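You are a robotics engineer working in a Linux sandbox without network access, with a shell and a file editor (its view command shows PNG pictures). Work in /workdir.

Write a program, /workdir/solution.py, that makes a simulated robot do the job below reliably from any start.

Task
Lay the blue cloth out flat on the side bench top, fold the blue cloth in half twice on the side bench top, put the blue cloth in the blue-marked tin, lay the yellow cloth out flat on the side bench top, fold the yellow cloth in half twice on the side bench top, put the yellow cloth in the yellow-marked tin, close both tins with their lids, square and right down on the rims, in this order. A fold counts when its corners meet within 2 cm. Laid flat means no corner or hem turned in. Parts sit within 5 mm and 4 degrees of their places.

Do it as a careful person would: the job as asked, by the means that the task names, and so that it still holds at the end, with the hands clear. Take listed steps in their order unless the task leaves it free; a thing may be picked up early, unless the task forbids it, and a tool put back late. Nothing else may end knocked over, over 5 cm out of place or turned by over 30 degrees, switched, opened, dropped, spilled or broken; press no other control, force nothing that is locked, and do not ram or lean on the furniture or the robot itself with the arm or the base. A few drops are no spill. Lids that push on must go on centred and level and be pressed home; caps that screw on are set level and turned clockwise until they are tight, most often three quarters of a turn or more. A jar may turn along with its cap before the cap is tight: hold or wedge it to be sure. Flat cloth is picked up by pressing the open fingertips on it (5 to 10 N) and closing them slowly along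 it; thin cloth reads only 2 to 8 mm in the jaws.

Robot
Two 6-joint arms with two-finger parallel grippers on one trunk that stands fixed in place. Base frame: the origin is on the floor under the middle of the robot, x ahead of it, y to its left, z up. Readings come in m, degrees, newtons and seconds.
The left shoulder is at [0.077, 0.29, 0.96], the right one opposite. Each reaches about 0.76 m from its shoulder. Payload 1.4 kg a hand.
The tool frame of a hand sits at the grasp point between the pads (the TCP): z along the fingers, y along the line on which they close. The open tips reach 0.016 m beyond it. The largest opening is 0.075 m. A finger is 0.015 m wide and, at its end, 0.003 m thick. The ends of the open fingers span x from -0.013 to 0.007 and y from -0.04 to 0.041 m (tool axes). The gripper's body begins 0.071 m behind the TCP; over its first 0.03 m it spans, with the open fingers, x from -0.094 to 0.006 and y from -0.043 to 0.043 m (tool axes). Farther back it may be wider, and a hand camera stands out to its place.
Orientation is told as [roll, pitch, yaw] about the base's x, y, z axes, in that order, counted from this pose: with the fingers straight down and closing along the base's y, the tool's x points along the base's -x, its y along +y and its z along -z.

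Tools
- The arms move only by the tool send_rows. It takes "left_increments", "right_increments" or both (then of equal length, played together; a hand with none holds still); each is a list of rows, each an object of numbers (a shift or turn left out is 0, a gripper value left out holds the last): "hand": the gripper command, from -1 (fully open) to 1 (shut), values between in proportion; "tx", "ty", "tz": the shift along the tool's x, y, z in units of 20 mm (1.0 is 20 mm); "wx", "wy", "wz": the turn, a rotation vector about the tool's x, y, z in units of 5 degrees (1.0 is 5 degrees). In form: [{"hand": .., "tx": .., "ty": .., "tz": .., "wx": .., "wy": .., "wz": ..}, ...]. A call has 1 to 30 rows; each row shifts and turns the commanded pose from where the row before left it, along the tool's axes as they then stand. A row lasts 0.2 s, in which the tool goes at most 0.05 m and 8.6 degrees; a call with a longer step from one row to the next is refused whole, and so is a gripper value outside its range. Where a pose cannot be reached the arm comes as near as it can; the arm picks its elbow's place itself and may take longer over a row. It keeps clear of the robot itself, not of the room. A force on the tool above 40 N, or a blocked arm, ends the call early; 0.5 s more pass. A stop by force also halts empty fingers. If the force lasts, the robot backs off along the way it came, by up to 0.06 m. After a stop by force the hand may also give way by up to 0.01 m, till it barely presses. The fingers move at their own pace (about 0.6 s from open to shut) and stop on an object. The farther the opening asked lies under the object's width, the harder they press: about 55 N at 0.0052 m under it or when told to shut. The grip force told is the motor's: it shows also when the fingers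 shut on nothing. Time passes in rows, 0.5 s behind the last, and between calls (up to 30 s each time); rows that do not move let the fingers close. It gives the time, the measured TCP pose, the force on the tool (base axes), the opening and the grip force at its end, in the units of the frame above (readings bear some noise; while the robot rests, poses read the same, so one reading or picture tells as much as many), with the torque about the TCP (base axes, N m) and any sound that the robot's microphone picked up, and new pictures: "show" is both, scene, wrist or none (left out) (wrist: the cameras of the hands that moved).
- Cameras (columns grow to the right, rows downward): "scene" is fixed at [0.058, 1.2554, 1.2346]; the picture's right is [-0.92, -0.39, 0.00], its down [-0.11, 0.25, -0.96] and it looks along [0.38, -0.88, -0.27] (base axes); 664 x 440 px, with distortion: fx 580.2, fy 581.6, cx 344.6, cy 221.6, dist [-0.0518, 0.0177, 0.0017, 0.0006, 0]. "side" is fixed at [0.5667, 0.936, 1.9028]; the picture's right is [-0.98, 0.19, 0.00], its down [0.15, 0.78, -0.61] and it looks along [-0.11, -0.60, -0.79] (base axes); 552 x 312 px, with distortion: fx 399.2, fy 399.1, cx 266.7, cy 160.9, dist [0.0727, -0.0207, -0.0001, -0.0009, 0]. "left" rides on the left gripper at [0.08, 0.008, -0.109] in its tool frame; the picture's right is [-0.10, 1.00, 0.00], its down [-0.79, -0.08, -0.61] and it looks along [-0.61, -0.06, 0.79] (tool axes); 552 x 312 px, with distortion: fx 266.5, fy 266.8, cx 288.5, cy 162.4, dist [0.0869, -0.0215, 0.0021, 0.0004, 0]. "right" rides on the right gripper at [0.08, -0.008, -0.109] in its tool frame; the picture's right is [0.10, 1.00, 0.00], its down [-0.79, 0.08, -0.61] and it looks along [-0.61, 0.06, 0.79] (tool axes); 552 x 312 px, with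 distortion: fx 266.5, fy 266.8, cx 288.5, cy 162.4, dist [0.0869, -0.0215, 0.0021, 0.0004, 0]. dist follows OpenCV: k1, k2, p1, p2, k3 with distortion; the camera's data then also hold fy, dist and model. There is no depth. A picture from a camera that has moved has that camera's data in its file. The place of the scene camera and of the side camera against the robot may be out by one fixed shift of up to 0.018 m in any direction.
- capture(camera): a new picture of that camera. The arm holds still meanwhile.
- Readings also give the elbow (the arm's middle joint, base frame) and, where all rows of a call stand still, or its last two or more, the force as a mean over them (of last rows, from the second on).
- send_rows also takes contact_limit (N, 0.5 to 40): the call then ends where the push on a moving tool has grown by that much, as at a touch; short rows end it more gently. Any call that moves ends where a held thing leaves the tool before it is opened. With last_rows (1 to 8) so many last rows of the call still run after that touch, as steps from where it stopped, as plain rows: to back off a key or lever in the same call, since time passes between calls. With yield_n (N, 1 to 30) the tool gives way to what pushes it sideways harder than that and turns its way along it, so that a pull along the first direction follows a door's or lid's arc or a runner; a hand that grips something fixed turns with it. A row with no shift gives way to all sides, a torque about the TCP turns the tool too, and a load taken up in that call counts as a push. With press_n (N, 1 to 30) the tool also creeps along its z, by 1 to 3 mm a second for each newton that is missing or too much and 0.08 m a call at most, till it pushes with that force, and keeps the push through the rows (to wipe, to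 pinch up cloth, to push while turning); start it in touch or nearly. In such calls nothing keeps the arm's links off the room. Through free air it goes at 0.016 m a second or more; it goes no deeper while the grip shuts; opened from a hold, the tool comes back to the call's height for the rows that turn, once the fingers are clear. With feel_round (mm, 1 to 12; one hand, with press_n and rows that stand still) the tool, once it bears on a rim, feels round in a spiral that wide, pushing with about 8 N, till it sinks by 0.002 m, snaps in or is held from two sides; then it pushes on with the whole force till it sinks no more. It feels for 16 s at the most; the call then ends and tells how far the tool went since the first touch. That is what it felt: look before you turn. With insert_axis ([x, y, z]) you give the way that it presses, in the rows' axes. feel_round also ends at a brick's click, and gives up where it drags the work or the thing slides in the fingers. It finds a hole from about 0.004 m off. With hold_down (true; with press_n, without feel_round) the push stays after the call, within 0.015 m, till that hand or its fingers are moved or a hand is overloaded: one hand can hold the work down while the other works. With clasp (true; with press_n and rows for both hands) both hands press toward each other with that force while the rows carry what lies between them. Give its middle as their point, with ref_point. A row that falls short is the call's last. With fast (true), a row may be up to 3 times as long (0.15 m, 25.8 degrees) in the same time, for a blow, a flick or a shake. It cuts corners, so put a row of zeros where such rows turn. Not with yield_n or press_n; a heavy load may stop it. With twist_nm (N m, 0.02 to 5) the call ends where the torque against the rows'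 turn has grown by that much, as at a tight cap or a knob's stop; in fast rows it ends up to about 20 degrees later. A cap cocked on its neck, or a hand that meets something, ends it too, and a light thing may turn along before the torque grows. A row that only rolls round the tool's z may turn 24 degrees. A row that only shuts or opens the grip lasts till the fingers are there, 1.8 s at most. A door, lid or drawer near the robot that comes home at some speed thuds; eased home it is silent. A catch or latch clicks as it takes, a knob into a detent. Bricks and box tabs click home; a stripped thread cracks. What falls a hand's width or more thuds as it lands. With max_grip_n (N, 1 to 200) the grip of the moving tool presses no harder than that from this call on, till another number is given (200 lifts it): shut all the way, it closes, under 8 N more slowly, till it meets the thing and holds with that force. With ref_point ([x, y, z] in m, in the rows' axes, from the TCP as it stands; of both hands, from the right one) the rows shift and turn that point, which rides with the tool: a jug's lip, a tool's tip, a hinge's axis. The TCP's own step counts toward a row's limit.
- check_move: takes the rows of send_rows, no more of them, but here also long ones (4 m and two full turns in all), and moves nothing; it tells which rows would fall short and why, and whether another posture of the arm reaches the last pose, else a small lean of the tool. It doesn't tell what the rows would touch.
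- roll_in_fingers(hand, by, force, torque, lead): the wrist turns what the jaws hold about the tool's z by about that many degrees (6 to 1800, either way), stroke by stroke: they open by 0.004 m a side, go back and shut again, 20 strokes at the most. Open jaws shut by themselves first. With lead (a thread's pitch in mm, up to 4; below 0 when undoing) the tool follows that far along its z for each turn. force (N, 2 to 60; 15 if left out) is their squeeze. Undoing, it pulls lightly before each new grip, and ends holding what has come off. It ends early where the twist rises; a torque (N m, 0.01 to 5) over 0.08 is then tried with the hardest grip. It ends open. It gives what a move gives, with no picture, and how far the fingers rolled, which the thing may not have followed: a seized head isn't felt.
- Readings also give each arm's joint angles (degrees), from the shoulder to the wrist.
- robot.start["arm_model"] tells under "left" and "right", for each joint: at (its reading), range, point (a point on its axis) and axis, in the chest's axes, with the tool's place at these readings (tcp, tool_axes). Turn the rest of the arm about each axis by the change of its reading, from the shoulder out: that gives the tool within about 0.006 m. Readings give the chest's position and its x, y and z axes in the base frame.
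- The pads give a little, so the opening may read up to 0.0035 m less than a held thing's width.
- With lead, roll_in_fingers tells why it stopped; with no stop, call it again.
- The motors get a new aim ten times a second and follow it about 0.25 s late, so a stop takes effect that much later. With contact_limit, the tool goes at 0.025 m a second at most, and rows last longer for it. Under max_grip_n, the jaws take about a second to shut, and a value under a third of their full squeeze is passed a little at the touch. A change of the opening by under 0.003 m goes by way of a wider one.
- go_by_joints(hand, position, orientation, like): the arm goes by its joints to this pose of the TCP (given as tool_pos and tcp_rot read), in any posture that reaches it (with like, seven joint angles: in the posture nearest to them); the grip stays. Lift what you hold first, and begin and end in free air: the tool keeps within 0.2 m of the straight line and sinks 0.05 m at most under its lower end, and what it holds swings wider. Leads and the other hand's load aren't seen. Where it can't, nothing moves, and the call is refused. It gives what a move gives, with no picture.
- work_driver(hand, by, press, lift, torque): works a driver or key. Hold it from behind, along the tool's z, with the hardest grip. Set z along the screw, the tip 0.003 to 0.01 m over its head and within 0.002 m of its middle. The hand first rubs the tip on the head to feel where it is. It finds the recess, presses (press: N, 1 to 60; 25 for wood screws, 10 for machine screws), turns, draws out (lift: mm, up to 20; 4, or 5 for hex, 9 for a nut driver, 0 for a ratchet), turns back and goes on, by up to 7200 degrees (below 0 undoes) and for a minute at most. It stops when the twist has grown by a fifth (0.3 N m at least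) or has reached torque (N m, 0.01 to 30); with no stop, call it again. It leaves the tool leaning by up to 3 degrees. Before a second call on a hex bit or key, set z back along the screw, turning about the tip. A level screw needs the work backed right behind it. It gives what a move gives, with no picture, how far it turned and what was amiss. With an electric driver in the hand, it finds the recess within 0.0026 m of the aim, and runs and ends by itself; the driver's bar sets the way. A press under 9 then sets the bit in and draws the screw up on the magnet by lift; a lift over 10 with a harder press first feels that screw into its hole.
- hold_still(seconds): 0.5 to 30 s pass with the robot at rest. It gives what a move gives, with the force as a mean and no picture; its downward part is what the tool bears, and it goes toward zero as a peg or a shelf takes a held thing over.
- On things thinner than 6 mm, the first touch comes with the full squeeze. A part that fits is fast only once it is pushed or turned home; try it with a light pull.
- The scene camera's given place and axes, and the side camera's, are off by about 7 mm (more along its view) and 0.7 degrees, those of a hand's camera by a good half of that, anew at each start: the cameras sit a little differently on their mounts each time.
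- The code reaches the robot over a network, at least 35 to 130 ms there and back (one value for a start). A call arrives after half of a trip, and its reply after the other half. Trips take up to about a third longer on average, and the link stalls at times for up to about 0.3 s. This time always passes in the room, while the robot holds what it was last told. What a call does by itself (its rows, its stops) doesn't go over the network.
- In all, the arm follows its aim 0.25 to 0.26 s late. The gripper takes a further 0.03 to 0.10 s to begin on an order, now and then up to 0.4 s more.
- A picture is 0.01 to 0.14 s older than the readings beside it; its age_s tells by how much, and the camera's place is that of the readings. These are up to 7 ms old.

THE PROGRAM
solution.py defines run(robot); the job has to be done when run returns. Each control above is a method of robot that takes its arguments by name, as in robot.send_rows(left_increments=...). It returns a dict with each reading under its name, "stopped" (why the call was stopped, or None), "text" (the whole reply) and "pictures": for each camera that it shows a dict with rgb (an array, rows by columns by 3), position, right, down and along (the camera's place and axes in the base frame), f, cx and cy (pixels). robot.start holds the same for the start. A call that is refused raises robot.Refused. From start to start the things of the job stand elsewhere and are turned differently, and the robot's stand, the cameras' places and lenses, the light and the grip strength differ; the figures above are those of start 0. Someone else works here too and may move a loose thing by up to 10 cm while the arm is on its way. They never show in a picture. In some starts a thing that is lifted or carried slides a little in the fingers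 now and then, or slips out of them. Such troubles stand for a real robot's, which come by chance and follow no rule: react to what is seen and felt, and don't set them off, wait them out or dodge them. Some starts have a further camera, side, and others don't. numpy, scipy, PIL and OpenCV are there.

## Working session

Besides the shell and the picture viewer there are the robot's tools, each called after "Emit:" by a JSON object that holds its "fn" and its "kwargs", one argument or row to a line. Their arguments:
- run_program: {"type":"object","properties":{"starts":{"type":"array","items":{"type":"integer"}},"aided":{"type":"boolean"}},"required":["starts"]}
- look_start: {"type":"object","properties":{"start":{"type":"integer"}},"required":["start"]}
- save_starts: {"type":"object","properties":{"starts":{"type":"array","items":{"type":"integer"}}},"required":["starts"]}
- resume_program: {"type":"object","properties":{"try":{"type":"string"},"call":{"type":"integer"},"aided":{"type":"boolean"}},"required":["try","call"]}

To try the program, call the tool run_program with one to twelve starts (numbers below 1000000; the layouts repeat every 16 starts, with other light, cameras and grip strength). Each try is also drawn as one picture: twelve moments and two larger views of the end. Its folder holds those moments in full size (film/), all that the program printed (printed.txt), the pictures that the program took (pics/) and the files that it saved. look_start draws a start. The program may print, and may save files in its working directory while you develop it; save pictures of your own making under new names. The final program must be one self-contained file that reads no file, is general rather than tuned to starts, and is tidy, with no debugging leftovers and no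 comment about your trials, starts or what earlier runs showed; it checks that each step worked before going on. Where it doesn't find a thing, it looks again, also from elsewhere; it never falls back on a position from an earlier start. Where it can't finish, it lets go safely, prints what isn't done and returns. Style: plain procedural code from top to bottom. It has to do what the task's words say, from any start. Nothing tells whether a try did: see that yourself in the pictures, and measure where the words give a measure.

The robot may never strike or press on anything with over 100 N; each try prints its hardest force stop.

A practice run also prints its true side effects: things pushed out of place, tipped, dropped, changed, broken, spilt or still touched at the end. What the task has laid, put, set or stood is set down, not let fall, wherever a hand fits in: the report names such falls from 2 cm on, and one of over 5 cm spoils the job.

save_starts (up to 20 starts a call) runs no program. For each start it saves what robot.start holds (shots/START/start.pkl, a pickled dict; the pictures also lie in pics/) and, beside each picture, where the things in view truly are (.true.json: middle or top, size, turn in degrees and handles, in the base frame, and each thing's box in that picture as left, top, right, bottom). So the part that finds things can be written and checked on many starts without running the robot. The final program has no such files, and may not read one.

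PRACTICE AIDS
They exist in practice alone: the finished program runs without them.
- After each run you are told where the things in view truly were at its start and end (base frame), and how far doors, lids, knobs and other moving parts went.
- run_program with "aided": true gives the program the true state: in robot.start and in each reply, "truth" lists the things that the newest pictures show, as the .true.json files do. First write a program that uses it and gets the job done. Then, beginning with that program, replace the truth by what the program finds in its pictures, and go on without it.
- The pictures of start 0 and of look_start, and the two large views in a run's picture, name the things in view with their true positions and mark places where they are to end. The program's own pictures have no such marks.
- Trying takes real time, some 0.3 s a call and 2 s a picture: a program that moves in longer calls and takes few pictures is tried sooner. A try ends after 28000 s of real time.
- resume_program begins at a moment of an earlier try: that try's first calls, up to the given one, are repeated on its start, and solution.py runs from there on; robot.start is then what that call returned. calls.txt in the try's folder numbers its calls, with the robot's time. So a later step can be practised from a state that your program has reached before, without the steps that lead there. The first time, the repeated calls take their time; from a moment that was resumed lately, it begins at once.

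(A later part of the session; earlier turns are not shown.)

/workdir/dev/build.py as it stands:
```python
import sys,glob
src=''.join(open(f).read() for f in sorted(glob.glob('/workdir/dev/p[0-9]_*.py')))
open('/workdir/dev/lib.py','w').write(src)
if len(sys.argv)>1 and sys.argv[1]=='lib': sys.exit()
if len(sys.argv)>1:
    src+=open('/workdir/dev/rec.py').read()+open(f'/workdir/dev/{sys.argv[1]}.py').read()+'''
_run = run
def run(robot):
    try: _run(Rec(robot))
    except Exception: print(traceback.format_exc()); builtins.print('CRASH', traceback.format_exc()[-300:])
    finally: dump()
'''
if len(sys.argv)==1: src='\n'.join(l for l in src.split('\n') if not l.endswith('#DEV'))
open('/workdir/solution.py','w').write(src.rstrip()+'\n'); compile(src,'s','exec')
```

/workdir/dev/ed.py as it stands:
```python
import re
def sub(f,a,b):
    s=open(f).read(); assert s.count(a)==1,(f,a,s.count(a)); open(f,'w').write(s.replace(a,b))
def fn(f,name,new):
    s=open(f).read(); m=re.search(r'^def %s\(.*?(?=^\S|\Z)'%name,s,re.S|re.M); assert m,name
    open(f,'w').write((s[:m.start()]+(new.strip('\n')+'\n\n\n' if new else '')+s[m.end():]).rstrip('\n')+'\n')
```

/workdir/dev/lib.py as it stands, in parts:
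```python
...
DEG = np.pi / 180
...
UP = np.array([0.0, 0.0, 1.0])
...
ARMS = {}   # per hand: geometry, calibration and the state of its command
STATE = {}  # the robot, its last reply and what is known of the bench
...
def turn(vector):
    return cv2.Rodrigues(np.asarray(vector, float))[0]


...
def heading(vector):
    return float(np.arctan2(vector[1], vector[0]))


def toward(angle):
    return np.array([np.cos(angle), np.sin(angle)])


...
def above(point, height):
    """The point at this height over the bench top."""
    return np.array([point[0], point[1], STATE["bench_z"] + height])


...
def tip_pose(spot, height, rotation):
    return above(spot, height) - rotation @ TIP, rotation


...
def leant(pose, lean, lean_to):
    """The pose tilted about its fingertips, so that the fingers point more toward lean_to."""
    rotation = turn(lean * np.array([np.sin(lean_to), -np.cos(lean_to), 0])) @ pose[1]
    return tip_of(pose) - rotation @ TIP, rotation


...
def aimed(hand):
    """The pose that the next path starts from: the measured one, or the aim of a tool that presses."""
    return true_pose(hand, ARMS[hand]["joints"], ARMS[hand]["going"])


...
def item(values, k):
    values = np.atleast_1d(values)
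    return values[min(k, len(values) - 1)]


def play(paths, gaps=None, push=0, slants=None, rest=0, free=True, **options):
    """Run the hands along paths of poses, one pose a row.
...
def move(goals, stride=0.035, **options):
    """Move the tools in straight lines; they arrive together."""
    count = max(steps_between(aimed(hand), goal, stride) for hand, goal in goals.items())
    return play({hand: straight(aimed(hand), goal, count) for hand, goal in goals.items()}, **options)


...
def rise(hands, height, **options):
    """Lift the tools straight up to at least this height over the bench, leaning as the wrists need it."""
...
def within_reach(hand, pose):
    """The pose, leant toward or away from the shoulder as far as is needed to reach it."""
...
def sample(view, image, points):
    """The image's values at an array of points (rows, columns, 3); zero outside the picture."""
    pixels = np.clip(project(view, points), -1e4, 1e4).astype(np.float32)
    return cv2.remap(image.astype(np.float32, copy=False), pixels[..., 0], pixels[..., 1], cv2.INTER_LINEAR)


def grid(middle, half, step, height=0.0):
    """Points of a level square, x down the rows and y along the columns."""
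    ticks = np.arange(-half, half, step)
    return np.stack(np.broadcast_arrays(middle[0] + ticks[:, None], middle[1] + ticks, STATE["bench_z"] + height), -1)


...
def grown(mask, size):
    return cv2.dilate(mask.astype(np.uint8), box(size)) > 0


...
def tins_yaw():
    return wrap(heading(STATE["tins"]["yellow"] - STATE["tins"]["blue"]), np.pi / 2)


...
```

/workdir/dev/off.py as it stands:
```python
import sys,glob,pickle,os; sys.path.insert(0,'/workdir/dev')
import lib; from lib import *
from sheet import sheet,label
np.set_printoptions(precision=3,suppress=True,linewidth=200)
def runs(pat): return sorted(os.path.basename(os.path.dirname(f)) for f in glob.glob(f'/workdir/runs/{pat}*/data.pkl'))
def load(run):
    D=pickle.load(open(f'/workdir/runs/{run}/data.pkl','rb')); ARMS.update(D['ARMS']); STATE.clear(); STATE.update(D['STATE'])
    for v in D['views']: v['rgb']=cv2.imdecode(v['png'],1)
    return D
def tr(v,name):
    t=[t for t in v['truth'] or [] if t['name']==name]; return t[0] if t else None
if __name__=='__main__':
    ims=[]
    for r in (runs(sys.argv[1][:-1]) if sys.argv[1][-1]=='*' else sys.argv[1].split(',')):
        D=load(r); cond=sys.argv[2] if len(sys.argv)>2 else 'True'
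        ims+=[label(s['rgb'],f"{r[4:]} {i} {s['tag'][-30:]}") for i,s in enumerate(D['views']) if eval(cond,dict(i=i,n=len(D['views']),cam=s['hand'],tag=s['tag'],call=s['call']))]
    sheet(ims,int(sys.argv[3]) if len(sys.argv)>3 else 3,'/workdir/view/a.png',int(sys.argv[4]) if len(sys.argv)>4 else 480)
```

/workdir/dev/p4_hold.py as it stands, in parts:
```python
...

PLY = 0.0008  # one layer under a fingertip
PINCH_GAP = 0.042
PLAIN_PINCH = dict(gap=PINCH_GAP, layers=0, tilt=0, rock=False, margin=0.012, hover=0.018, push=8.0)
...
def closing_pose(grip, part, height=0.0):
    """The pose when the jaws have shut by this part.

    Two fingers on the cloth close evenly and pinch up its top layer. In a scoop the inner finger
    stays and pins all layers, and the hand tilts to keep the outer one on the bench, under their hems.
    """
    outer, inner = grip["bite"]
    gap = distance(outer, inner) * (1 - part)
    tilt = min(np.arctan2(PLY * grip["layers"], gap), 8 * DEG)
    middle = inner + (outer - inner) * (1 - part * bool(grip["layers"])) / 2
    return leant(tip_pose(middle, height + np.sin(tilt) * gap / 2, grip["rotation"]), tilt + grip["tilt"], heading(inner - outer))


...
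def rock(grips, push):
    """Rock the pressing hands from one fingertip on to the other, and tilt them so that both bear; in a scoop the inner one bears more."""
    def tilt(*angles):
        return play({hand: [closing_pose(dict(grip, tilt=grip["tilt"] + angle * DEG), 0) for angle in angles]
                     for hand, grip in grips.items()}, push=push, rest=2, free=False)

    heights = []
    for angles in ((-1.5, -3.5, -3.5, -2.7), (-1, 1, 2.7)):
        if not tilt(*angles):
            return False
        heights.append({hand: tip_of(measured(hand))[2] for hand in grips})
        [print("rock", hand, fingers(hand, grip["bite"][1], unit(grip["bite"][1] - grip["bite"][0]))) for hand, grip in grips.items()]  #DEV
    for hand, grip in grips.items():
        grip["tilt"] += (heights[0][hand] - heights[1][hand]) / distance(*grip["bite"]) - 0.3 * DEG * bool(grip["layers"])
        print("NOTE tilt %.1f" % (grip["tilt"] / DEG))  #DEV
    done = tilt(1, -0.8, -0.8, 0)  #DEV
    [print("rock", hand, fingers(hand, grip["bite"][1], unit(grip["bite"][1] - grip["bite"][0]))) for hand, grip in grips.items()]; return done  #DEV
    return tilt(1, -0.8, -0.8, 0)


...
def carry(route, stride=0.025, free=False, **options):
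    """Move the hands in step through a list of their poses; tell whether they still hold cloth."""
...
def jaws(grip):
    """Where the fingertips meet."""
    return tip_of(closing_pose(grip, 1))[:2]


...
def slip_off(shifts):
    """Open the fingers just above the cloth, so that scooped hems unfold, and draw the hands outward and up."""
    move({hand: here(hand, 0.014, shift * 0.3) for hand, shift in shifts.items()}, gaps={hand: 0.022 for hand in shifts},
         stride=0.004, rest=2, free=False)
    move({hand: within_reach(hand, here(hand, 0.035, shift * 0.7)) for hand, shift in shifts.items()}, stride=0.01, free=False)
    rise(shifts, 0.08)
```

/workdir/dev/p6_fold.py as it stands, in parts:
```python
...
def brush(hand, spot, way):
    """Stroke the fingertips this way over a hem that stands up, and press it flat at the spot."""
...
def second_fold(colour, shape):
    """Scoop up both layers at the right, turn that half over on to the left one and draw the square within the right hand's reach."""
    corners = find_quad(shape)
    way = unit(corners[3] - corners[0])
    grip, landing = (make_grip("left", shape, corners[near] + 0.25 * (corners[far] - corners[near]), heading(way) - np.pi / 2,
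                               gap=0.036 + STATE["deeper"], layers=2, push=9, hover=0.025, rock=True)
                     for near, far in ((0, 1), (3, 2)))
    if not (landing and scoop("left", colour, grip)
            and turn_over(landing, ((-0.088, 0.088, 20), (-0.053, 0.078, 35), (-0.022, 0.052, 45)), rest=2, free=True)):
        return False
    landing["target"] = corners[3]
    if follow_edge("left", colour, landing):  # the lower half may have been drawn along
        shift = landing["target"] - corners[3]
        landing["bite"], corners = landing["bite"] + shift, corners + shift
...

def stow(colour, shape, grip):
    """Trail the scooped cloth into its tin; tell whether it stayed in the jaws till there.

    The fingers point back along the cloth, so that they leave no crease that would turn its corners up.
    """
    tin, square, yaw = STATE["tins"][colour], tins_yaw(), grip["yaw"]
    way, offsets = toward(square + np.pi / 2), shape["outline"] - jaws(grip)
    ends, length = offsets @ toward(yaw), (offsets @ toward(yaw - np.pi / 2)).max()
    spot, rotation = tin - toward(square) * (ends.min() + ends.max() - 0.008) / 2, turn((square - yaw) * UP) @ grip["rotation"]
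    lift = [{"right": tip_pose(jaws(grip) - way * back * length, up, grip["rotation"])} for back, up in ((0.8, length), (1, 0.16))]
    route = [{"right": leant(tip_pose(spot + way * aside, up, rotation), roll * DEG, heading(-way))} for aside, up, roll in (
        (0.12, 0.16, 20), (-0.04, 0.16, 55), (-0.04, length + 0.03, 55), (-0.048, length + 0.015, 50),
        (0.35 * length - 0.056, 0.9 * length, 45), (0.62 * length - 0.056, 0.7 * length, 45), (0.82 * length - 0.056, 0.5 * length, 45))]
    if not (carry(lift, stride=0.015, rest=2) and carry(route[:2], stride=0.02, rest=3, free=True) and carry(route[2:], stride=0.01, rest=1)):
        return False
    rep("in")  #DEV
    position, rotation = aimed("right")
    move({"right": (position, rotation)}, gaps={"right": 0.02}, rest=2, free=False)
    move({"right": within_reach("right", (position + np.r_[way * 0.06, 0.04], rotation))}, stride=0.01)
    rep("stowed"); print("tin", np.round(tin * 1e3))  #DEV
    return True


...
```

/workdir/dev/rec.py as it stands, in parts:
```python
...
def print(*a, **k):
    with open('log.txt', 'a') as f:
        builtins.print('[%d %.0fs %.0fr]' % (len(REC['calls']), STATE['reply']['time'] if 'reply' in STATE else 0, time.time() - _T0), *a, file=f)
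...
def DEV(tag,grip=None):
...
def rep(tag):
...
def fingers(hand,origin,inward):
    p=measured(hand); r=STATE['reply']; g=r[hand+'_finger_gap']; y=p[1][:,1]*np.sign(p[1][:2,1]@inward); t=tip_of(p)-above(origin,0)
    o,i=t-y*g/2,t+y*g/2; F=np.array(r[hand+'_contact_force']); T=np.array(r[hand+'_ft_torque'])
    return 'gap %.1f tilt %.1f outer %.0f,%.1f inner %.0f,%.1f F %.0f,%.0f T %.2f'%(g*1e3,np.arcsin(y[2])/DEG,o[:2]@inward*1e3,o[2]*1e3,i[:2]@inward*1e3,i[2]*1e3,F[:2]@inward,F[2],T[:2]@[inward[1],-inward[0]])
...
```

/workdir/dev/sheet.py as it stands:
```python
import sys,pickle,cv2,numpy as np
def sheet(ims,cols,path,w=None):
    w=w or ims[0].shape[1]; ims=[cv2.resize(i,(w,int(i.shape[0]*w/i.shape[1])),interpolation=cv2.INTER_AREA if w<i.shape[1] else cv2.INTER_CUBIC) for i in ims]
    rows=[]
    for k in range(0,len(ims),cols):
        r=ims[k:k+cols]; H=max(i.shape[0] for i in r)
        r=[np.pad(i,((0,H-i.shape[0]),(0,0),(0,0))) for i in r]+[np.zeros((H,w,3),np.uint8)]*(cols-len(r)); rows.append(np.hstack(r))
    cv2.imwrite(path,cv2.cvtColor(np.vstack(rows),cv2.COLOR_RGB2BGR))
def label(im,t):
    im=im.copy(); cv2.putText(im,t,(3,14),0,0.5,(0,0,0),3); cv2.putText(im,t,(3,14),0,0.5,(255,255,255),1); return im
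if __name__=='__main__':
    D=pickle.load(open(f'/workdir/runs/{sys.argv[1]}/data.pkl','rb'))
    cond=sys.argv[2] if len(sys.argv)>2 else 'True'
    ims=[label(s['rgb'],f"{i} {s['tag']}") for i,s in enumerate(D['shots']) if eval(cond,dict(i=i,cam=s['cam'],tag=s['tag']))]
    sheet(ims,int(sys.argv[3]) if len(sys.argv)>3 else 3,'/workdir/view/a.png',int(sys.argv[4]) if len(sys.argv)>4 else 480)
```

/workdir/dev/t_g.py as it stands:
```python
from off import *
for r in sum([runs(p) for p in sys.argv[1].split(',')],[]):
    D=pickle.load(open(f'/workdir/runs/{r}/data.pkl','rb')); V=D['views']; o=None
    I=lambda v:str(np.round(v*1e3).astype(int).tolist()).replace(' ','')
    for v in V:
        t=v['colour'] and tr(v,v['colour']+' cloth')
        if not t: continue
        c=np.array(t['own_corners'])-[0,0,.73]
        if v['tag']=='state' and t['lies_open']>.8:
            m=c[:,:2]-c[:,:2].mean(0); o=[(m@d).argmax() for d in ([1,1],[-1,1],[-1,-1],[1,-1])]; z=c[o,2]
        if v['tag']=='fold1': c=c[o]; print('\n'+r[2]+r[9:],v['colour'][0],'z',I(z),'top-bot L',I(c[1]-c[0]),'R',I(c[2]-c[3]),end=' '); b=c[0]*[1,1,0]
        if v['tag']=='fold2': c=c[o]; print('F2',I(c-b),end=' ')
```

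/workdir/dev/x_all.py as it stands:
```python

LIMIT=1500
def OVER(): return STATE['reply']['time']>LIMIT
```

```bash
cd /workdir/dev
python3 build.py lib; python3 t_t.py '085*' | cut -c1-170; cd ../runs; for s in 36 40 41 46 47; do grep -E "\] +(drawn|pinched all|peeled all|in all|stowed|tin |wedged|pinch right.*lean [0-9]+ corner.*tilt [3-9]\.|rock right gap 5)" 085_start$s/log.txt | sed -E 's/^\[([0-9]+) [^]]*\] +/\1 /; s/ yaw.*gap/ gap/' | cut -c1-130 | tail -n 11; done
```

```text
85:32b z3 b-t-10 cut1 g1.9 B-7,-8 T0,0 | g1.9 B-75,-72 T0,0 BACK
85:38b z1 b-t-11 cut0 g2.1 B-19,2 T-3,12 | g2.1 B-84,-68 T-2,13 BACK
85:38b z1 b-t-9 cut2 g1.8 B-16,6 T-3,14 | g1.8 B-74,-62 T-3,15 BACK
85:34b z1 b-t5 cut0 g7.0 B-15,5 T-7,29 | g7.0 B-10,10 T5,27 | B-85,5 T-4,4 | B-86,4 T-3,3
85:38b z1 b-t-10 cut0 g2.3 B-27,-1 T-9,19 | g2.3 B-27,4 T-6,20 | B-21,30 T18,23 | B-9,12 T24,6
85:43b z9 b-t1 cut0 g3.2 B-13,-8 T-11,4 | g3.2 B-13,-7 T-10,5 | B-36,16 T-16,17 | B-30,16 T-6,13
85:36b z1 b-t0 cut0 g2.2 B-5,-10 T1,6 | g2.2 B-5,-8 T6,6 | B-24,15 T-11,15 | B-23,13 T-6,13
85:33b z1 b-t11 cut0 g2.5 B-4,-1 T-4,13 | g2.5 B-3,1 T-1,14 | B-29,26 T-15,17 | B-7,20 T3,13
85:33b z2 b-t7 cut0 g2.5 B-11,-4 T-13,25 | g2.5 B-8,-2 T-11,25 | B-30,14 T3,1 | B-6,12 T2,2
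85:41y z3 b-t2 cut0 g3.0 B-4,-2 T-7,2 | g3.0 B-4,-1 T-6,3 | B-21,24 T-1,28 | B2,13 T10,8
85:40b z3 b-t3 cut0 g3.1 B-8,-3 T-4,8 | g3.1 B-5,-1 T-1,10 | B-28,22 T-17,19 | B-13,10 T-6,17
85:36b z6 b-t0 cut0 g3.0 B2,-6 T2,8 | g3.0 B1,-5 T7,9 | B-21,4 T-22,17 | B-19,3 T-14,18
85:40y z2 b-t-2 cut0 g2.9 B-1,12 T-9,6 | g2.9 B1,11 T-8,6 | B-4,11 T4,9 | B1,5 T6,3
85:47b z1 b-t3 cut0 g2.8 B-7,-5 T-3,25 | g2.8 B-6,-4 T1,27 | B-23,27 T-3,8 | B-7,17 T-2,5
85:41b z1 b-t2 cut0 g3.0 B-2,-2 T-8,1 | g3.0 B-2,-2 T-8,2 | B-12,16 T-11,16 | B-7,11 T-5,12
85:46b z1 b-t5 cut0 g2.3 B-2,6 T4,31 | g2.3 B0,7 T8,31 | B-24,20 T0,13 | B1,11 T2,11
85:32b z3 b-t1 cut0 g2.4 B-4,20 T-3,8 | g2.4 B-1,22 T-2,9 | B-7,-1 T-13,7 | B-7,-2 T-12,8
85:43b z1 b-t-5 cut0 g2.4 B-12,6 T-4,6 | g2.4 B-7,8 T-3,8 | B-3,3 T-1,12 | B22,-2 T9,6
85:38b z1 b-t5 cut0 g2.3 B-13,7 T8,14 | g2.3 B-12,10 T10,14 | B-3,15 T-13,2 | B12,11 T-5,2
386 drawn all 31 at [324,98] [[-5,5,2],[11,9,4],[-4,-15,16],[-3,1,16]] top 26 0.26 [378,18,0]0.0
725 drawn all 23 at [331,97] [[0,9,3],[5,7,1],[-5,-11,5],[0,-5,20]] top 20 0.27 [389,11,-1]0.0
758 rock right gap 52.4 tilt 1.2 outer -52,-0.2 inner 0,0.9 F 1,10 T 0.22
759 rock right gap 52.4 tilt 5.8 outer -53,-1.0 inner -0,4.2 F 4,11 T -0.31
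760 rock right gap 52.4 tilt 2.2 outer -52,-0.9 inner 1,1.0 F 2,11 T 0.12
764 pinch right [0.38 0.1 ] gap 3.5 tilt 6.8 outer -0,-0.2 inner 3,0.3 F -4,11 T 0.06
766 pinched all 37 at [336,61] [[-1,12,13],[6,7,15],[-7,-7,24],[3,-12,40]] top 40 0.23 [379,58,7]3.2
769 peeled all 39 at [332,6] [[0,16,82],[6,10,82],[-8,-9,90],[2,-16,104]] top 104 0.15 [376,3,72]3.2
773 in all 36 at [253,-137] [[-1,1,44],[6,-10,43],[-8,-1,61],[2,10,73]] top 73 0.23 [292,-158,43]3.0
776 stowed all 26 at [246,-114] [[8,9,5],[0,-1,5],[-5,-6,9],[-2,-1,26]] top 28 0.26
776 tin [ 295. -171.]
526 drawn all 22 at [330,62] [[-6,-8,11],[-1,-2,19],[0,5,2],[8,5,1]] top 20 0.27 [389,-27,0]0.0
559 rock right gap 52.8 tilt 1.0 outer -51,0.8 inner 2,1.7 F 2,11 T 0.23
560 rock right gap 52.5 tilt 5.7 outer -51,-0.0 inner 1,5.2 F 4,11 T -0.33
561 rock right gap 52.8 tilt 1.9 outer -51,-0.1 inner 2,1.6 F 2,12 T 0.25
564 pinch right [0.38 0.06] gap 2.6 tilt 6.3 outer 1,0.8 inner 3,1.0 F -5,11 T -0.01
566 pinched all 36 at [335,33] [[-7,-9,37],[-4,-10,42],[-3,6,23],[14,12,20]] top 42 0.22 [374,18,10]2.6
569 peeled all 33 at [330,-23] [[-8,-11,99],[-5,-12,105],[0,13,88],[13,11,90]] top 105 0.12 [370,-35,74]2.6
573 in all 48 at [258,-182] [[-8,-1,61],[-7,0,64],[-3,2,37],[19,-1,24]] top 64 0.22 [298,-204,44]2.6
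576 stowed all 15 at [251,-163] [[-2,-4,13],[-1,2,18],[6,5,5],[-3,-4,5]] top 21 0.26
576 tin [ 301. -217.]
813 drawn all 8 at [336,83] [[-2,-1,3],[-1,-2,1],[1,-1,8],[1,4,6]] top 15 0.27 [398,-8,0]0.0
438 tin [ 402. -267.]
732 drawn all 21 at [340,57] [[-2,4,1],[8,-9,2],[-6,7,8],[0,-1,14]] top 22 0.27 [393,-35,2]0.0
763 rock right gap 53.1 tilt 1.5 outer -51,2.2 inner 2,3.5 F 1,12 T 0.32
764 rock right gap 52.8 tilt 5.7 outer -52,1.3 inner 0,6.5 F 4,13 T -0.38
765 rock right gap 53.1 tilt 2.1 outer -52,1.5 inner 1,3.5 F 1,13 T 0.20
768 pinch right [0.38 0.06] gap 6.6 tilt 5.7 outer -8,2.5 inner -2,3.1 F -5,12 T 0.03
770 pinched all 41 at [350,30] [[3,5,12],[5,-2,12],[-6,6,41],[-2,-8,51]] top 51 0.21 [380,19,11]3.0
773 peeled all 41 at [341,-32] [[2,5,72],[5,0,73],[-6,4,102],[-2,-9,110]] top 110 0.13 [372,-42,70]3.0
777 in all 44 at [544,-240] [[3,-11,36],[7,-12,42],[-6,13,57],[-5,9,74]] top 77 0.2 [577,-256,45]3.0
780 stowed all 23 at [548,-210] [[4,4,6],[6,-4,7],[-1,6,22],[-9,-6,22]] top 28 0.26
780 tin [ 584. -265.]
450 drawn all 14 at [334,134] [[5,0,13],[-1,0,12],[-3,0,1],[0,-1,1]] top 17 0.27 [396,45,2]0.0
483 rock right gap 53.0 tilt 2.0 outer -49,-1.0 inner 4,0.8 F 3,12 T -0.25
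484 rock right gap 52.6 tilt 6.3 outer -51,-0.6 inner 1,5.2 F 4,13 T -0.23
485 rock right gap 53.0 tilt 1.7 outer -49,-0.8 inner 4,0.8 F 3,10 T -0.20
488 pinch right [0.38 0.13] gap 7.4 tilt 6.8 outer 2,-0.7 inner 10,0.2 F -4,10 T 0.04
490 pinched all 28 at [348,104] [[0,-13,20],[6,11,32],[-3,4,19],[-3,-3,9]] top 41 0.19 [387,93,11]4.3
493 peeled all 27 at [344,48] [[0,-13,83],[6,10,96],[-3,4,83],[-3,0,73]] top 103 0.13 [384,37,73]4.3
497 in all 28 at [290,-144] [[2,-9,57],[6,16,46],[-4,3,45],[-4,-9,43]] top 63 0.2 [325,-162,41]4.3
500 stowed all 31 at [287,-116] [[-4,-15,27],[-1,8,10],[4,6,6],[2,2,5]] top 27 0.26
500 tin [ 325. -174.]
352 drawn all 19 at [333,91] [[2,2,1],[-4,2,2],[-1,0,5],[3,-5,18]] top 18 0.27 [391,0,1]0.0
383 rock right gap 52.8 tilt 1.4 outer -51,-0.6 inner 2,0.7 F 2,11 T 0.24
384 rock right gap 52.8 tilt 5.6 outer -52,-1.3 inner 1,3.9 F 4,12 T -0.36
385 rock right gap 52.8 tilt 2.2 outer -51,-1.1 inner 2,0.9 F 2,11 T 0.02
388 pinch right [0.38 0.09] gap 2.4 tilt 6.3 outer -2,0.0 inner 0,0.3 F -6,10 T -0.02
390 pinched all 52 at [343,63] [[13,10,4],[8,11,8],[-12,0,33],[-9,-20,39]] top 39 0.22 [376,48,5]2.4
393 peeled all 53 at [343,3] [[13,15,83],[9,16,87],[-15,-4,104],[-7,-27,108]] top 109 0.13 [376,-6,76]2.4
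397 in all 89 at [302,-202] [[-7,-46,5],[17,21,27],[-8,18,63],[-1,6,77]] top 77 0.21 [343,-204,45]2.4
400 stowed all 92 at [304,-187] [[-8,-63,6],[17,14,5],[-2,29,7],[-7,19,22]] top 30 0.25
400 tin [ 348. -213.]
```

```bash
cd /workdir/dev; cat ortho.py; python3 - <<'E'
from off import *
rows=[]
for r,ms in (('085_start39',(301,410,584,669,708,755)),('085_start45',(411,584,795)),('085_start47',(639,729,772)),('085_start34',(622,714,754)),('085_start32',(769,810)),('085_start38',(628,))):
    for m in ms:
        d=pickle.load(open(f'/workdir/runs/{r}/mark_{m}.pkl','rb')); ARMS.update(d['ARMS']); STATE.update(d['STATE']); sh=STATE['shape']
        P=grid(sh['middle'],.16,.001,.002); acc=0; W=1e-9
        for v in sh['views']:
            w=v['place']-P; w=sample(v,~grown(ARMS[v['hand']]['fingers'],9),P)*(w[...,2]/(w*w).sum(2)**2/100)**4
            acc=acc+np.dstack([sample(v,v['rgb'][...,k],P) for k in range(3)])*w[...,None]; W=W+w
        o=acc/W[...,None]; o=np.clip(o*220/np.percentile(o.max(2),95),0,255).astype(np.uint8).copy()
        t=[t for v in sh['views'] if (t:=tr(v,STATE['colour']+' cloth'))][-1]; R,tt=STATE['fix']
        for c in np.array(t['own_corners']): p=((R@c[:2]+tt-P[0,0,:2])/.001).astype(int); cv2.circle(o,(int(p[1]),int(p[0])),3,(255,0,0),-1)
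        rows.append(label(o[::-1,::-1].copy(),r[9:]+' %d'%m))
sheet(rows,6,'/workdir/view/a.png',280)
E
```

```text
from off import *
def mine(P):
    P=np.array(P,float); R,t=STATE['fix']; return P[...,:2]@R.T+t
def surveys(D):
    S=[s for s in D['shapes'] if s[3]=='survey_cloth']
    return [s for s,n in zip(S,S[1:]+[None]) if n is None or n[0][0]!=s[0][0]]
def ortho(D,s,half=0.15,px=300):
    V=[D['views'][i] for i in s[0]]; col=s[1][0]; sh=cloth_shape(V,*s[1],**s[2])
    if sh is None: return np.zeros((px,px,3),np.uint8),None,V
    mid=(sh['outline'].min(0)+sh['outline'].max(0))/2; half=min(half,np.ptp(sh['outline'],axis=0).max()/2+0.02); step=2*half/px; P=grid(mid,half,step,0.002)
    W=[];I=[]
    for v in V:
        way=v['place']-P; w=sample(v,np.pad(~grown(ARMS[v['hand']]['fingers'],9)[2:-2,2:-2],2),P)*(way[...,2]*.25**3/(way*way).sum(2)**2)**6
        im=sample(v,v['rgb'],P); im*=170/np.median(v['rgb'][tint(v,col)].max(1)) if tint(v,col).any() else 1
        W.append(w[...,None]); I.append(im)
    im=np.clip((np.array(I)*W).sum(0)/(np.sum(W,0)+1e-20),0,255).astype(np.uint8)[:px,:px].copy()
    t=[tr(v,col+' cloth') for v in V]; t=[x for x in t if x]
    if t and 'fix' in STATE:
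        for c in mine(t[-1]['own_corners']):
            r,cc=(c-P[0,0,:2])/step; cv2.circle(im,(int(cc),int(r)),2,(255,0,0),-1)
    return np.ascontiguousarray(im[::-1,::-1]),sh,V
if __name__=='__main__':
    ims=[]; cols=int(sys.argv[3]); px=int(sys.argv[4])
    for r in (runs(sys.argv[1][:-1]) if sys.argv[1][-1]=='*' else [sys.argv[1][:3]+'_start'+x for x in sys.argv[1][4:].split(',')]):
        D=load(r); S=surveys(D)
        for i,s in enumerate(S):
            if eval(sys.argv[2],dict(i=i,n=len(S),call=D['views'][s[0][-1]]['call'],tag=D['views'][s[0][-1]]['tag'],col=s[1][0])):
                im,sh,V=ortho(D,s,px=px); ims.append(label(im,f"{r[9:]} #{i} [{V[-1]['call']}]"))
    sheet(ims,cols,'/workdir/view/a.png',px)Traceback (most recent call last):
  File "<stdin>", line 5, in <module>
FileNotFoundError: [Errno 2] No such file or directory: '/workdir/runs/085_start45/mark_584.pkl'
```

View /workdir/view/a.png

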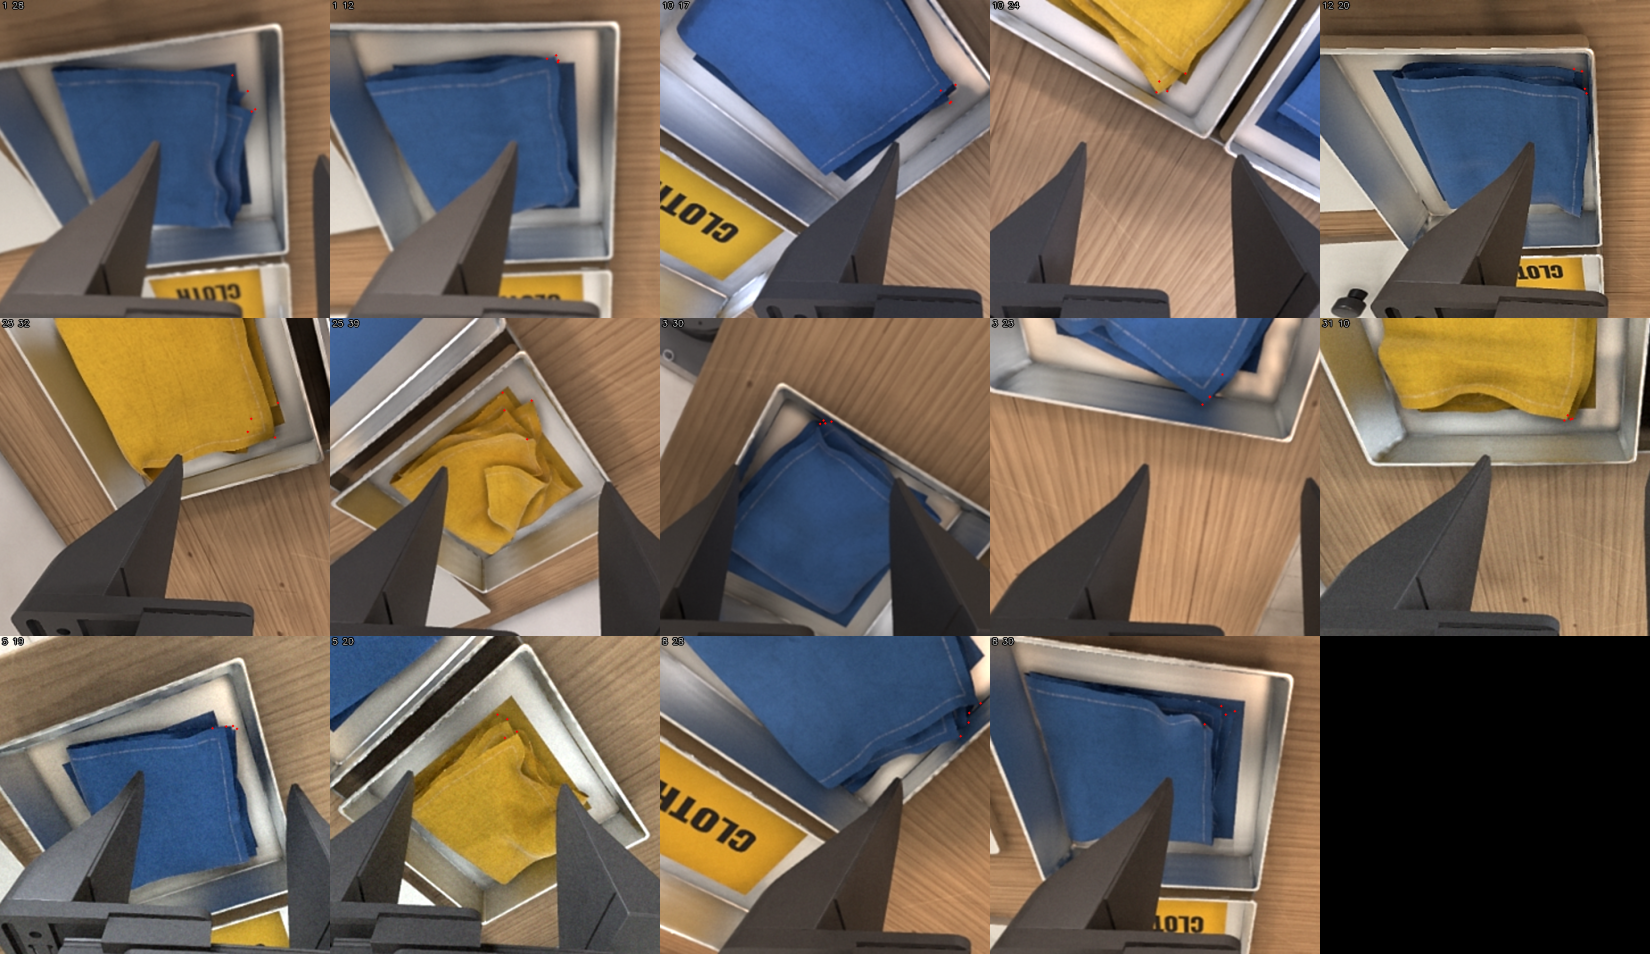

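```bash
cd /workdir/dev; python3 ortho.py '085:39,45,47,34,32' "i>=n-4 or (n>15 and i in(5,8))" 6 270
```

```text
(no output)
```

View /workdir/view/a.png

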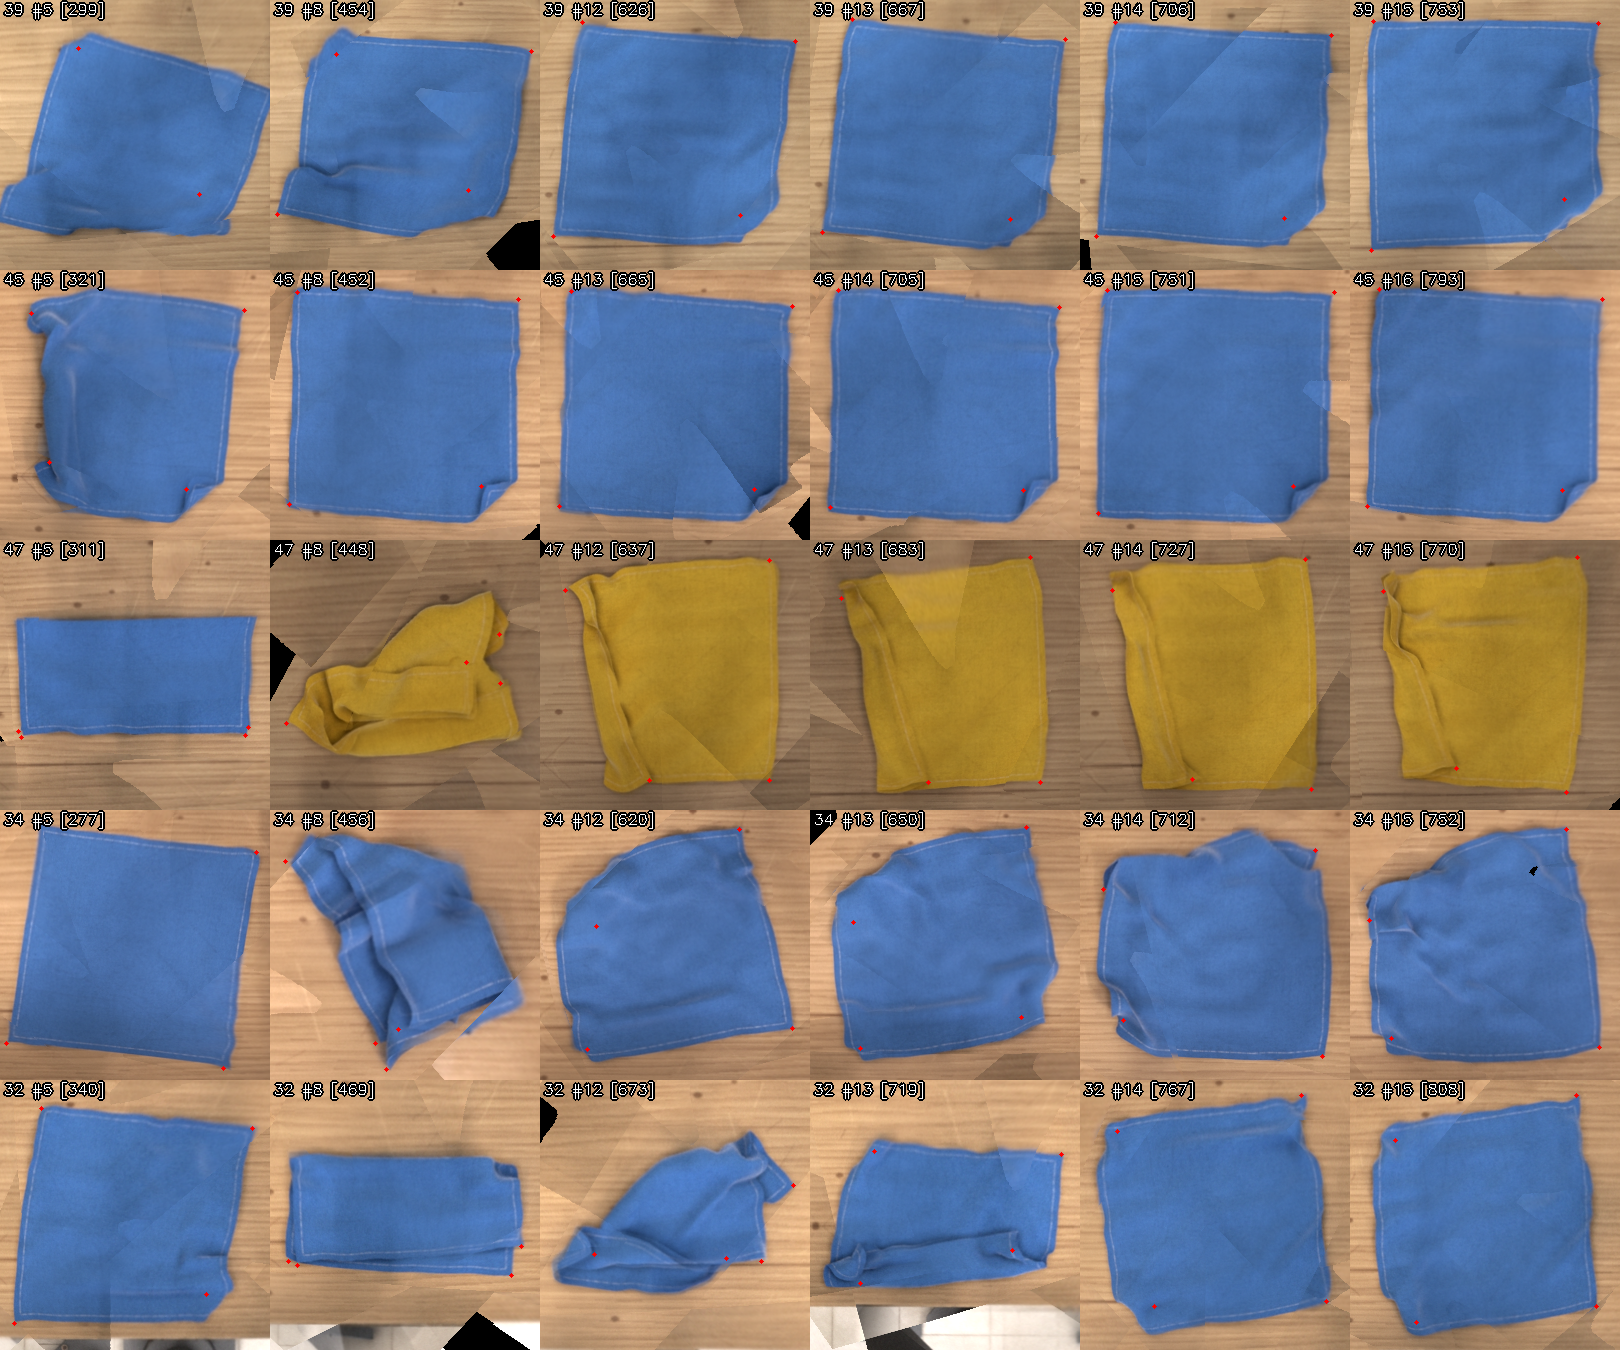

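```bash
cd /workdir/dev; grep -h -A2 wedged ../runs/085_*/log.txt | grep -E "wedged|pinched" | sed -E 's/pinched.* top/ top/' | cut -c1-80 | paste - - ; python3 t_g.py '085*' | tail -5 | cut -c1-200; python3 - <<'E'
from ed import *
sub('p4_hold.py','PLY = 0.0008  # one layer under a fingertip\n','STACK = {0: 0, 2: 0.0012, 4: 0.002}  # the height of so many layers under a fingertip\n')
sub('p4_hold.py','min(np.arctan2(PLY * grip["layers"], gap), 8 * DEG)','min(np.arctan2(STACK[grip["layers"]], gap), 6 * DEG)')
sub('p4_hold.py','''    for hand, grip in grips.items():
        if done and grip["layers"] and opening''','''    for hand, grip in list(grips.items()) * 3:
        if done and grip["layers"] and opening''')
fn('p6_fold.py','brush','''
def smooth(hand, spot, way):
    """Pin the layers with one fingertip, open the other one this way over the hems that stand up, and press them flat at the spot."""
    floor, pin = spot[2] - STATE["bench_z"], spot[:2] - way * 0.07
    rotation = within_reach(hand, tip_pose(spot, floor, aimed(hand)[1]))[1]
    gaps = np.r_[np.full(7, 0.01), np.linspace(0.015, 0.07, 12), 0.07, 0.07]
    lifts = np.r_[np.minimum(gaps[:-2] / 7, 0.0045), 0.002, -0.001]
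    poses = [leant(tip_pose(pin + way * gap / 2, floor + lift / 2 + item([0.055, 0.03, 0.015, 0.007, 0], k), rotation), lift / gap, heading(way))
             for k, (gap, lift) in enumerate(zip(gaps, lifts))]
    move({hand: poses[0]}, gaps={hand: gaps[0]}, rest=1)
    play({hand: poses}, {hand: gaps}, [0] * 5 + [3, 5], rest=3, free=False)
    print("smooth", fingers(hand, spot[:2], -way))  #DEV
    rise([hand], 0.06, stride=0.02)
''')
s=open('p6_fold.py').read().replace('brush(','smooth('); open('p6_fold.py','w').write(s)
fn('p6_fold.py','stow','''
def stow(colour, shape, grip):
    """Trail the scooped cloth into its tin; tell whether it stayed in the jaws till there."""
    tin, square, yaw = STATE["tins"][colour], tins_yaw(), grip["yaw"]
    way, offsets = toward(square + np.pi / 2), shape["outline"] - jaws(grip)
    ends, length = offsets @ toward(yaw), (offsets @ toward(yaw - np.pi / 2)).max()
    spot, rotation = tin - toward(square) * (ends.min() + ends.max() - 0.008) / 2, turn((square - yaw) * UP) @ grip["rotation"]
    lift = [{"right": tip_pose(jaws(grip) - way * back * length, up, grip["rotation"])} for back, up in ((0.8, length), (1, 0.16))]
    route = [{"right": tip_pose(spot + way * aside, up, rotation)} for aside, up in (
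        (0.12, 0.16), (-0.048, 0.16), (-0.048, length + 0.032), (-0.063, length + 0.02), (0.4 * length - 0.063, 0.9 * length),
        (0.7 * length - 0.063, 0.65 * length), (0.93 * length - 0.063, 0.35 * length), (length - 0.063, 0.015))]
    if not (carry(lift, stride=0.015, rest=2) and carry(route[:2], stride=0.02, rest=3, free=True) and carry(route[2:], stride=0.01, rest=1)):
        return False
    rep("in")  #DEV
    slip_off({"right": way * 0.02})
    rep("off")  #DEV
    smooth("right", above(spot + toward(square) * (ends.min() + 0.018) + way * 0.046, 0.006), way)
    rep("stowed"); print("tin", np.round(tin * 1e3))  #DEV
    return True
''')
sub('p6_fold.py','gap=0.036 + STATE["deeper"]','gap=0.038 + STATE["deeper"]')
E
python3 build.py x_f2; echo "at='082_start3/mark_196.pkl'" > queue.txt
```

```text
[337 641s 992r] wedged 0.0081 41.8	[339 646s 1002r]  top 35 0.47 [375,-23,5]7.0
[361 686s 1147r] wedged 0.0059 5.0	[363 691s 1163r]  top 33 0.47 [363,-3,12]2.2
541 y z [4,1,1,3] top-bot L [2,-18,1] R [-7,3,2] F2 [[0,3,1],[9,-10,2],[-4,7,9],[2,-1,14]] 
543 b z [1,6,1,1] top-bot L [-3,-11,12] R [26,-6,0] F2 [[2,5,1],[-3,-6,4],[23,8,8],[2,21,1]] 
543 b z [7,3,1,9] top-bot L [-9,3,0] R [-2,2,0] F2 [[-1,7,1],[-22,1,3],[-20,-2,15],[-18,-26,18]] 
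546 b z [3,3,1,1] top-bot L [-6,-2,4] R [-1,6,0] F2 [[-4,0,1],[-6,1,1],[-4,2,12],[2,1,12]] 
547 b z [3,1,1,1] top-bot L [-6,-3,0] R [-8,4,0] F2 [[-1,2,1],[-6,2,2],[-3,0,6],[1,-5,18]] 
```

Emit:
{"fn": "resume_program", "kwargs": {
  "try": "082_start3",
  "call": 196,
  "aided": true
}}

```text
start 3: the program ran to its end; ended at 449 s after 48 calls; force stops 0; side effects: none; picture: runs/086_start3/film.png
truly, at the start (base frame, m): blue cloth middle [0.424, 0.277, 0.746], its own corners [[0.38, 0.375, 0.731], [0.444, 0.299, 0.731], [0.45, 0.131, 0.749], [0.364, 0.331, 0.731]], 36% lying open; side bench top top [0.534, -0.04, 0.73], turned -90.0 degrees; blue-marked tin top [0.404, -0.22, 0.733], turned -90.0 degrees; yellow cloth middle [0.658, 0.287, 0.741], its own corners [[0.542, 0.34, 0.734], [0.587, 0.294, 0.731], [0.758, 0.257, 0.731], [0.744, 0.356, 0.731]], 39% lying open; yellow-marked tin top [0.586, -0.22, 0.733], turned -90.0 degrees; square tin lid middle [0.422, -0.431, 0.747], turned -99.0 degrees; square tin lid middle [0.666, -0.428, 0.747], turned -169.0 degrees; strapped tin pair middle [0.495, -0.22, 0.75], turned -90.0 degrees
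truly, at the end (base frame, m): blue cloth middle [0.399, 0.026, 0.734], its own corners [[0.346, 0.088, 0.731], [0.351, 0.079, 0.734], [0.35, 0.092, 0.732], [0.344, 0.088, 0.731]], 27% lying open; side bench top top [0.534, -0.04, 0.73], turned -90.0 degrees; blue-marked tin top [0.404, -0.22, 0.733], turned -90.0 degrees; yellow cloth middle [0.658, 0.287, 0.741], its own corners [[0.542, 0.34, 0.734], [0.587, 0.294, 0.731], [0.758, 0.257, 0.731], [0.744, 0.356, 0.731]], 39% lying open; yellow-marked tin top [0.586, -0.22, 0.733], turned -90.0 degrees; square tin lid middle [0.422, -0.431, 0.747], turned -99.0 degrees; square tin lid middle [0.666, -0.428, 0.747], turned -169.0 degrees; strapped tin pair middle [0.495, -0.22, 0.75], turned -90.0 degrees
CRASH lution.py", line 2215, in run
    try: _run(Rec(robot))
         ~~~~^^^^^^^^^^^^
  File "solution.py", line 2211, in run
    if stow(colour,shape): views_of('right',around(STATE['tins'][colour],0.08),2,True)
       ~~~~^^^^^^^^^^^^^^
TypeError: stow() missing 1 required positional argument: 'grip'
```

```bash
cd /workdir/runs; cat $(ls -d */ | tail -1)log.txt | cut -c1-170 | grep -v -E "follow|left behind|VARIANT|MARK|over all"
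```

```text
[1 375s 1r] start pairs 5 [334,198,1]+[-5,-2,0] 9 [342,-44,5]+[-5,-6,4] top 14 0.52
[9 389s 17r] rock left gap 46.7 tilt -0.9 outer -45,-0.4 inner 2,-1.1 F 1,9 T 0.18
[10 391s 20r] rock left gap 47.0 tilt 3.9 outer -46,-2.5 inner 1,0.7 F 2,8 T -0.23
[10 391s 20r] NOTE tilt -0.1
[11 393s 25r] rock left gap 47.0 tilt 1.8 outer -46,-2.6 inner 1,-1.1 F 2,9 T 0.17
[13 399s 44r]   pinch left [ 0.37 -0.05] yaw 2 lean 0 corner 1 off 35 gap 2.0 tilt 6.7 outer 3,-1.3 inner 5,-1.1 F -4,8 T 0.06
[15 401s 52r] pinched pairs 5 [333,197,1]+[-4,-3,0] 34 [354,-25,14]+[-3,20,27] top 41 0.46 [369,-16,11]2.0
[18 403s 64r] peeled pairs 4 [333,197,1]+[-3,-3,0] 35 [347,30,77]+[0,24,25] top 102 0.37 [364,38,72]2.0
[22 409s 88r] NOTE track [ 5. -1.] [2. 3.]
[25 413s 97r] off all 17 at [338,199] [[-3,2,1],[5,-9,9],[2,6,2],[-5,1,1]] top 21 0.27
[27 419s 112r] smooth gap 70.2 tilt 0.5 outer 0,2.5 inner 70,3.2 F 1,2 T -0.07
[29 420s 116r] fold2 all 13 at [336,195] [[-2,1,1],[4,-7,4],[3,6,2],[-4,0,1]] top 19 0.27
[36 430s 137r] drawn all 13 at [340,96] [[-2,1,1],[3,-7,4],[2,6,2],[-4,0,1]] top 18 0.27 [395,8,1]0.0
[47 448s 155r] extent 2 [124. 125.] fill 0.97
[48 449s 156r] Traceback (most recent call last):
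  File "solution.py", line 2215, in run
    try: _run(Rec(robot))
         ~~~~^^^^^^^^^^^^
  File "solution.py", line 2211, in run
    if stow(colour,shape): views_of('right',around(STATE['tins'][colour],0.08),2,True)
       ~~~~^^^^^^^^^^^^^^
TypeError: stow() missing 1 required positional argument: 'grip'

[48 449s 156r] cpu 2
```

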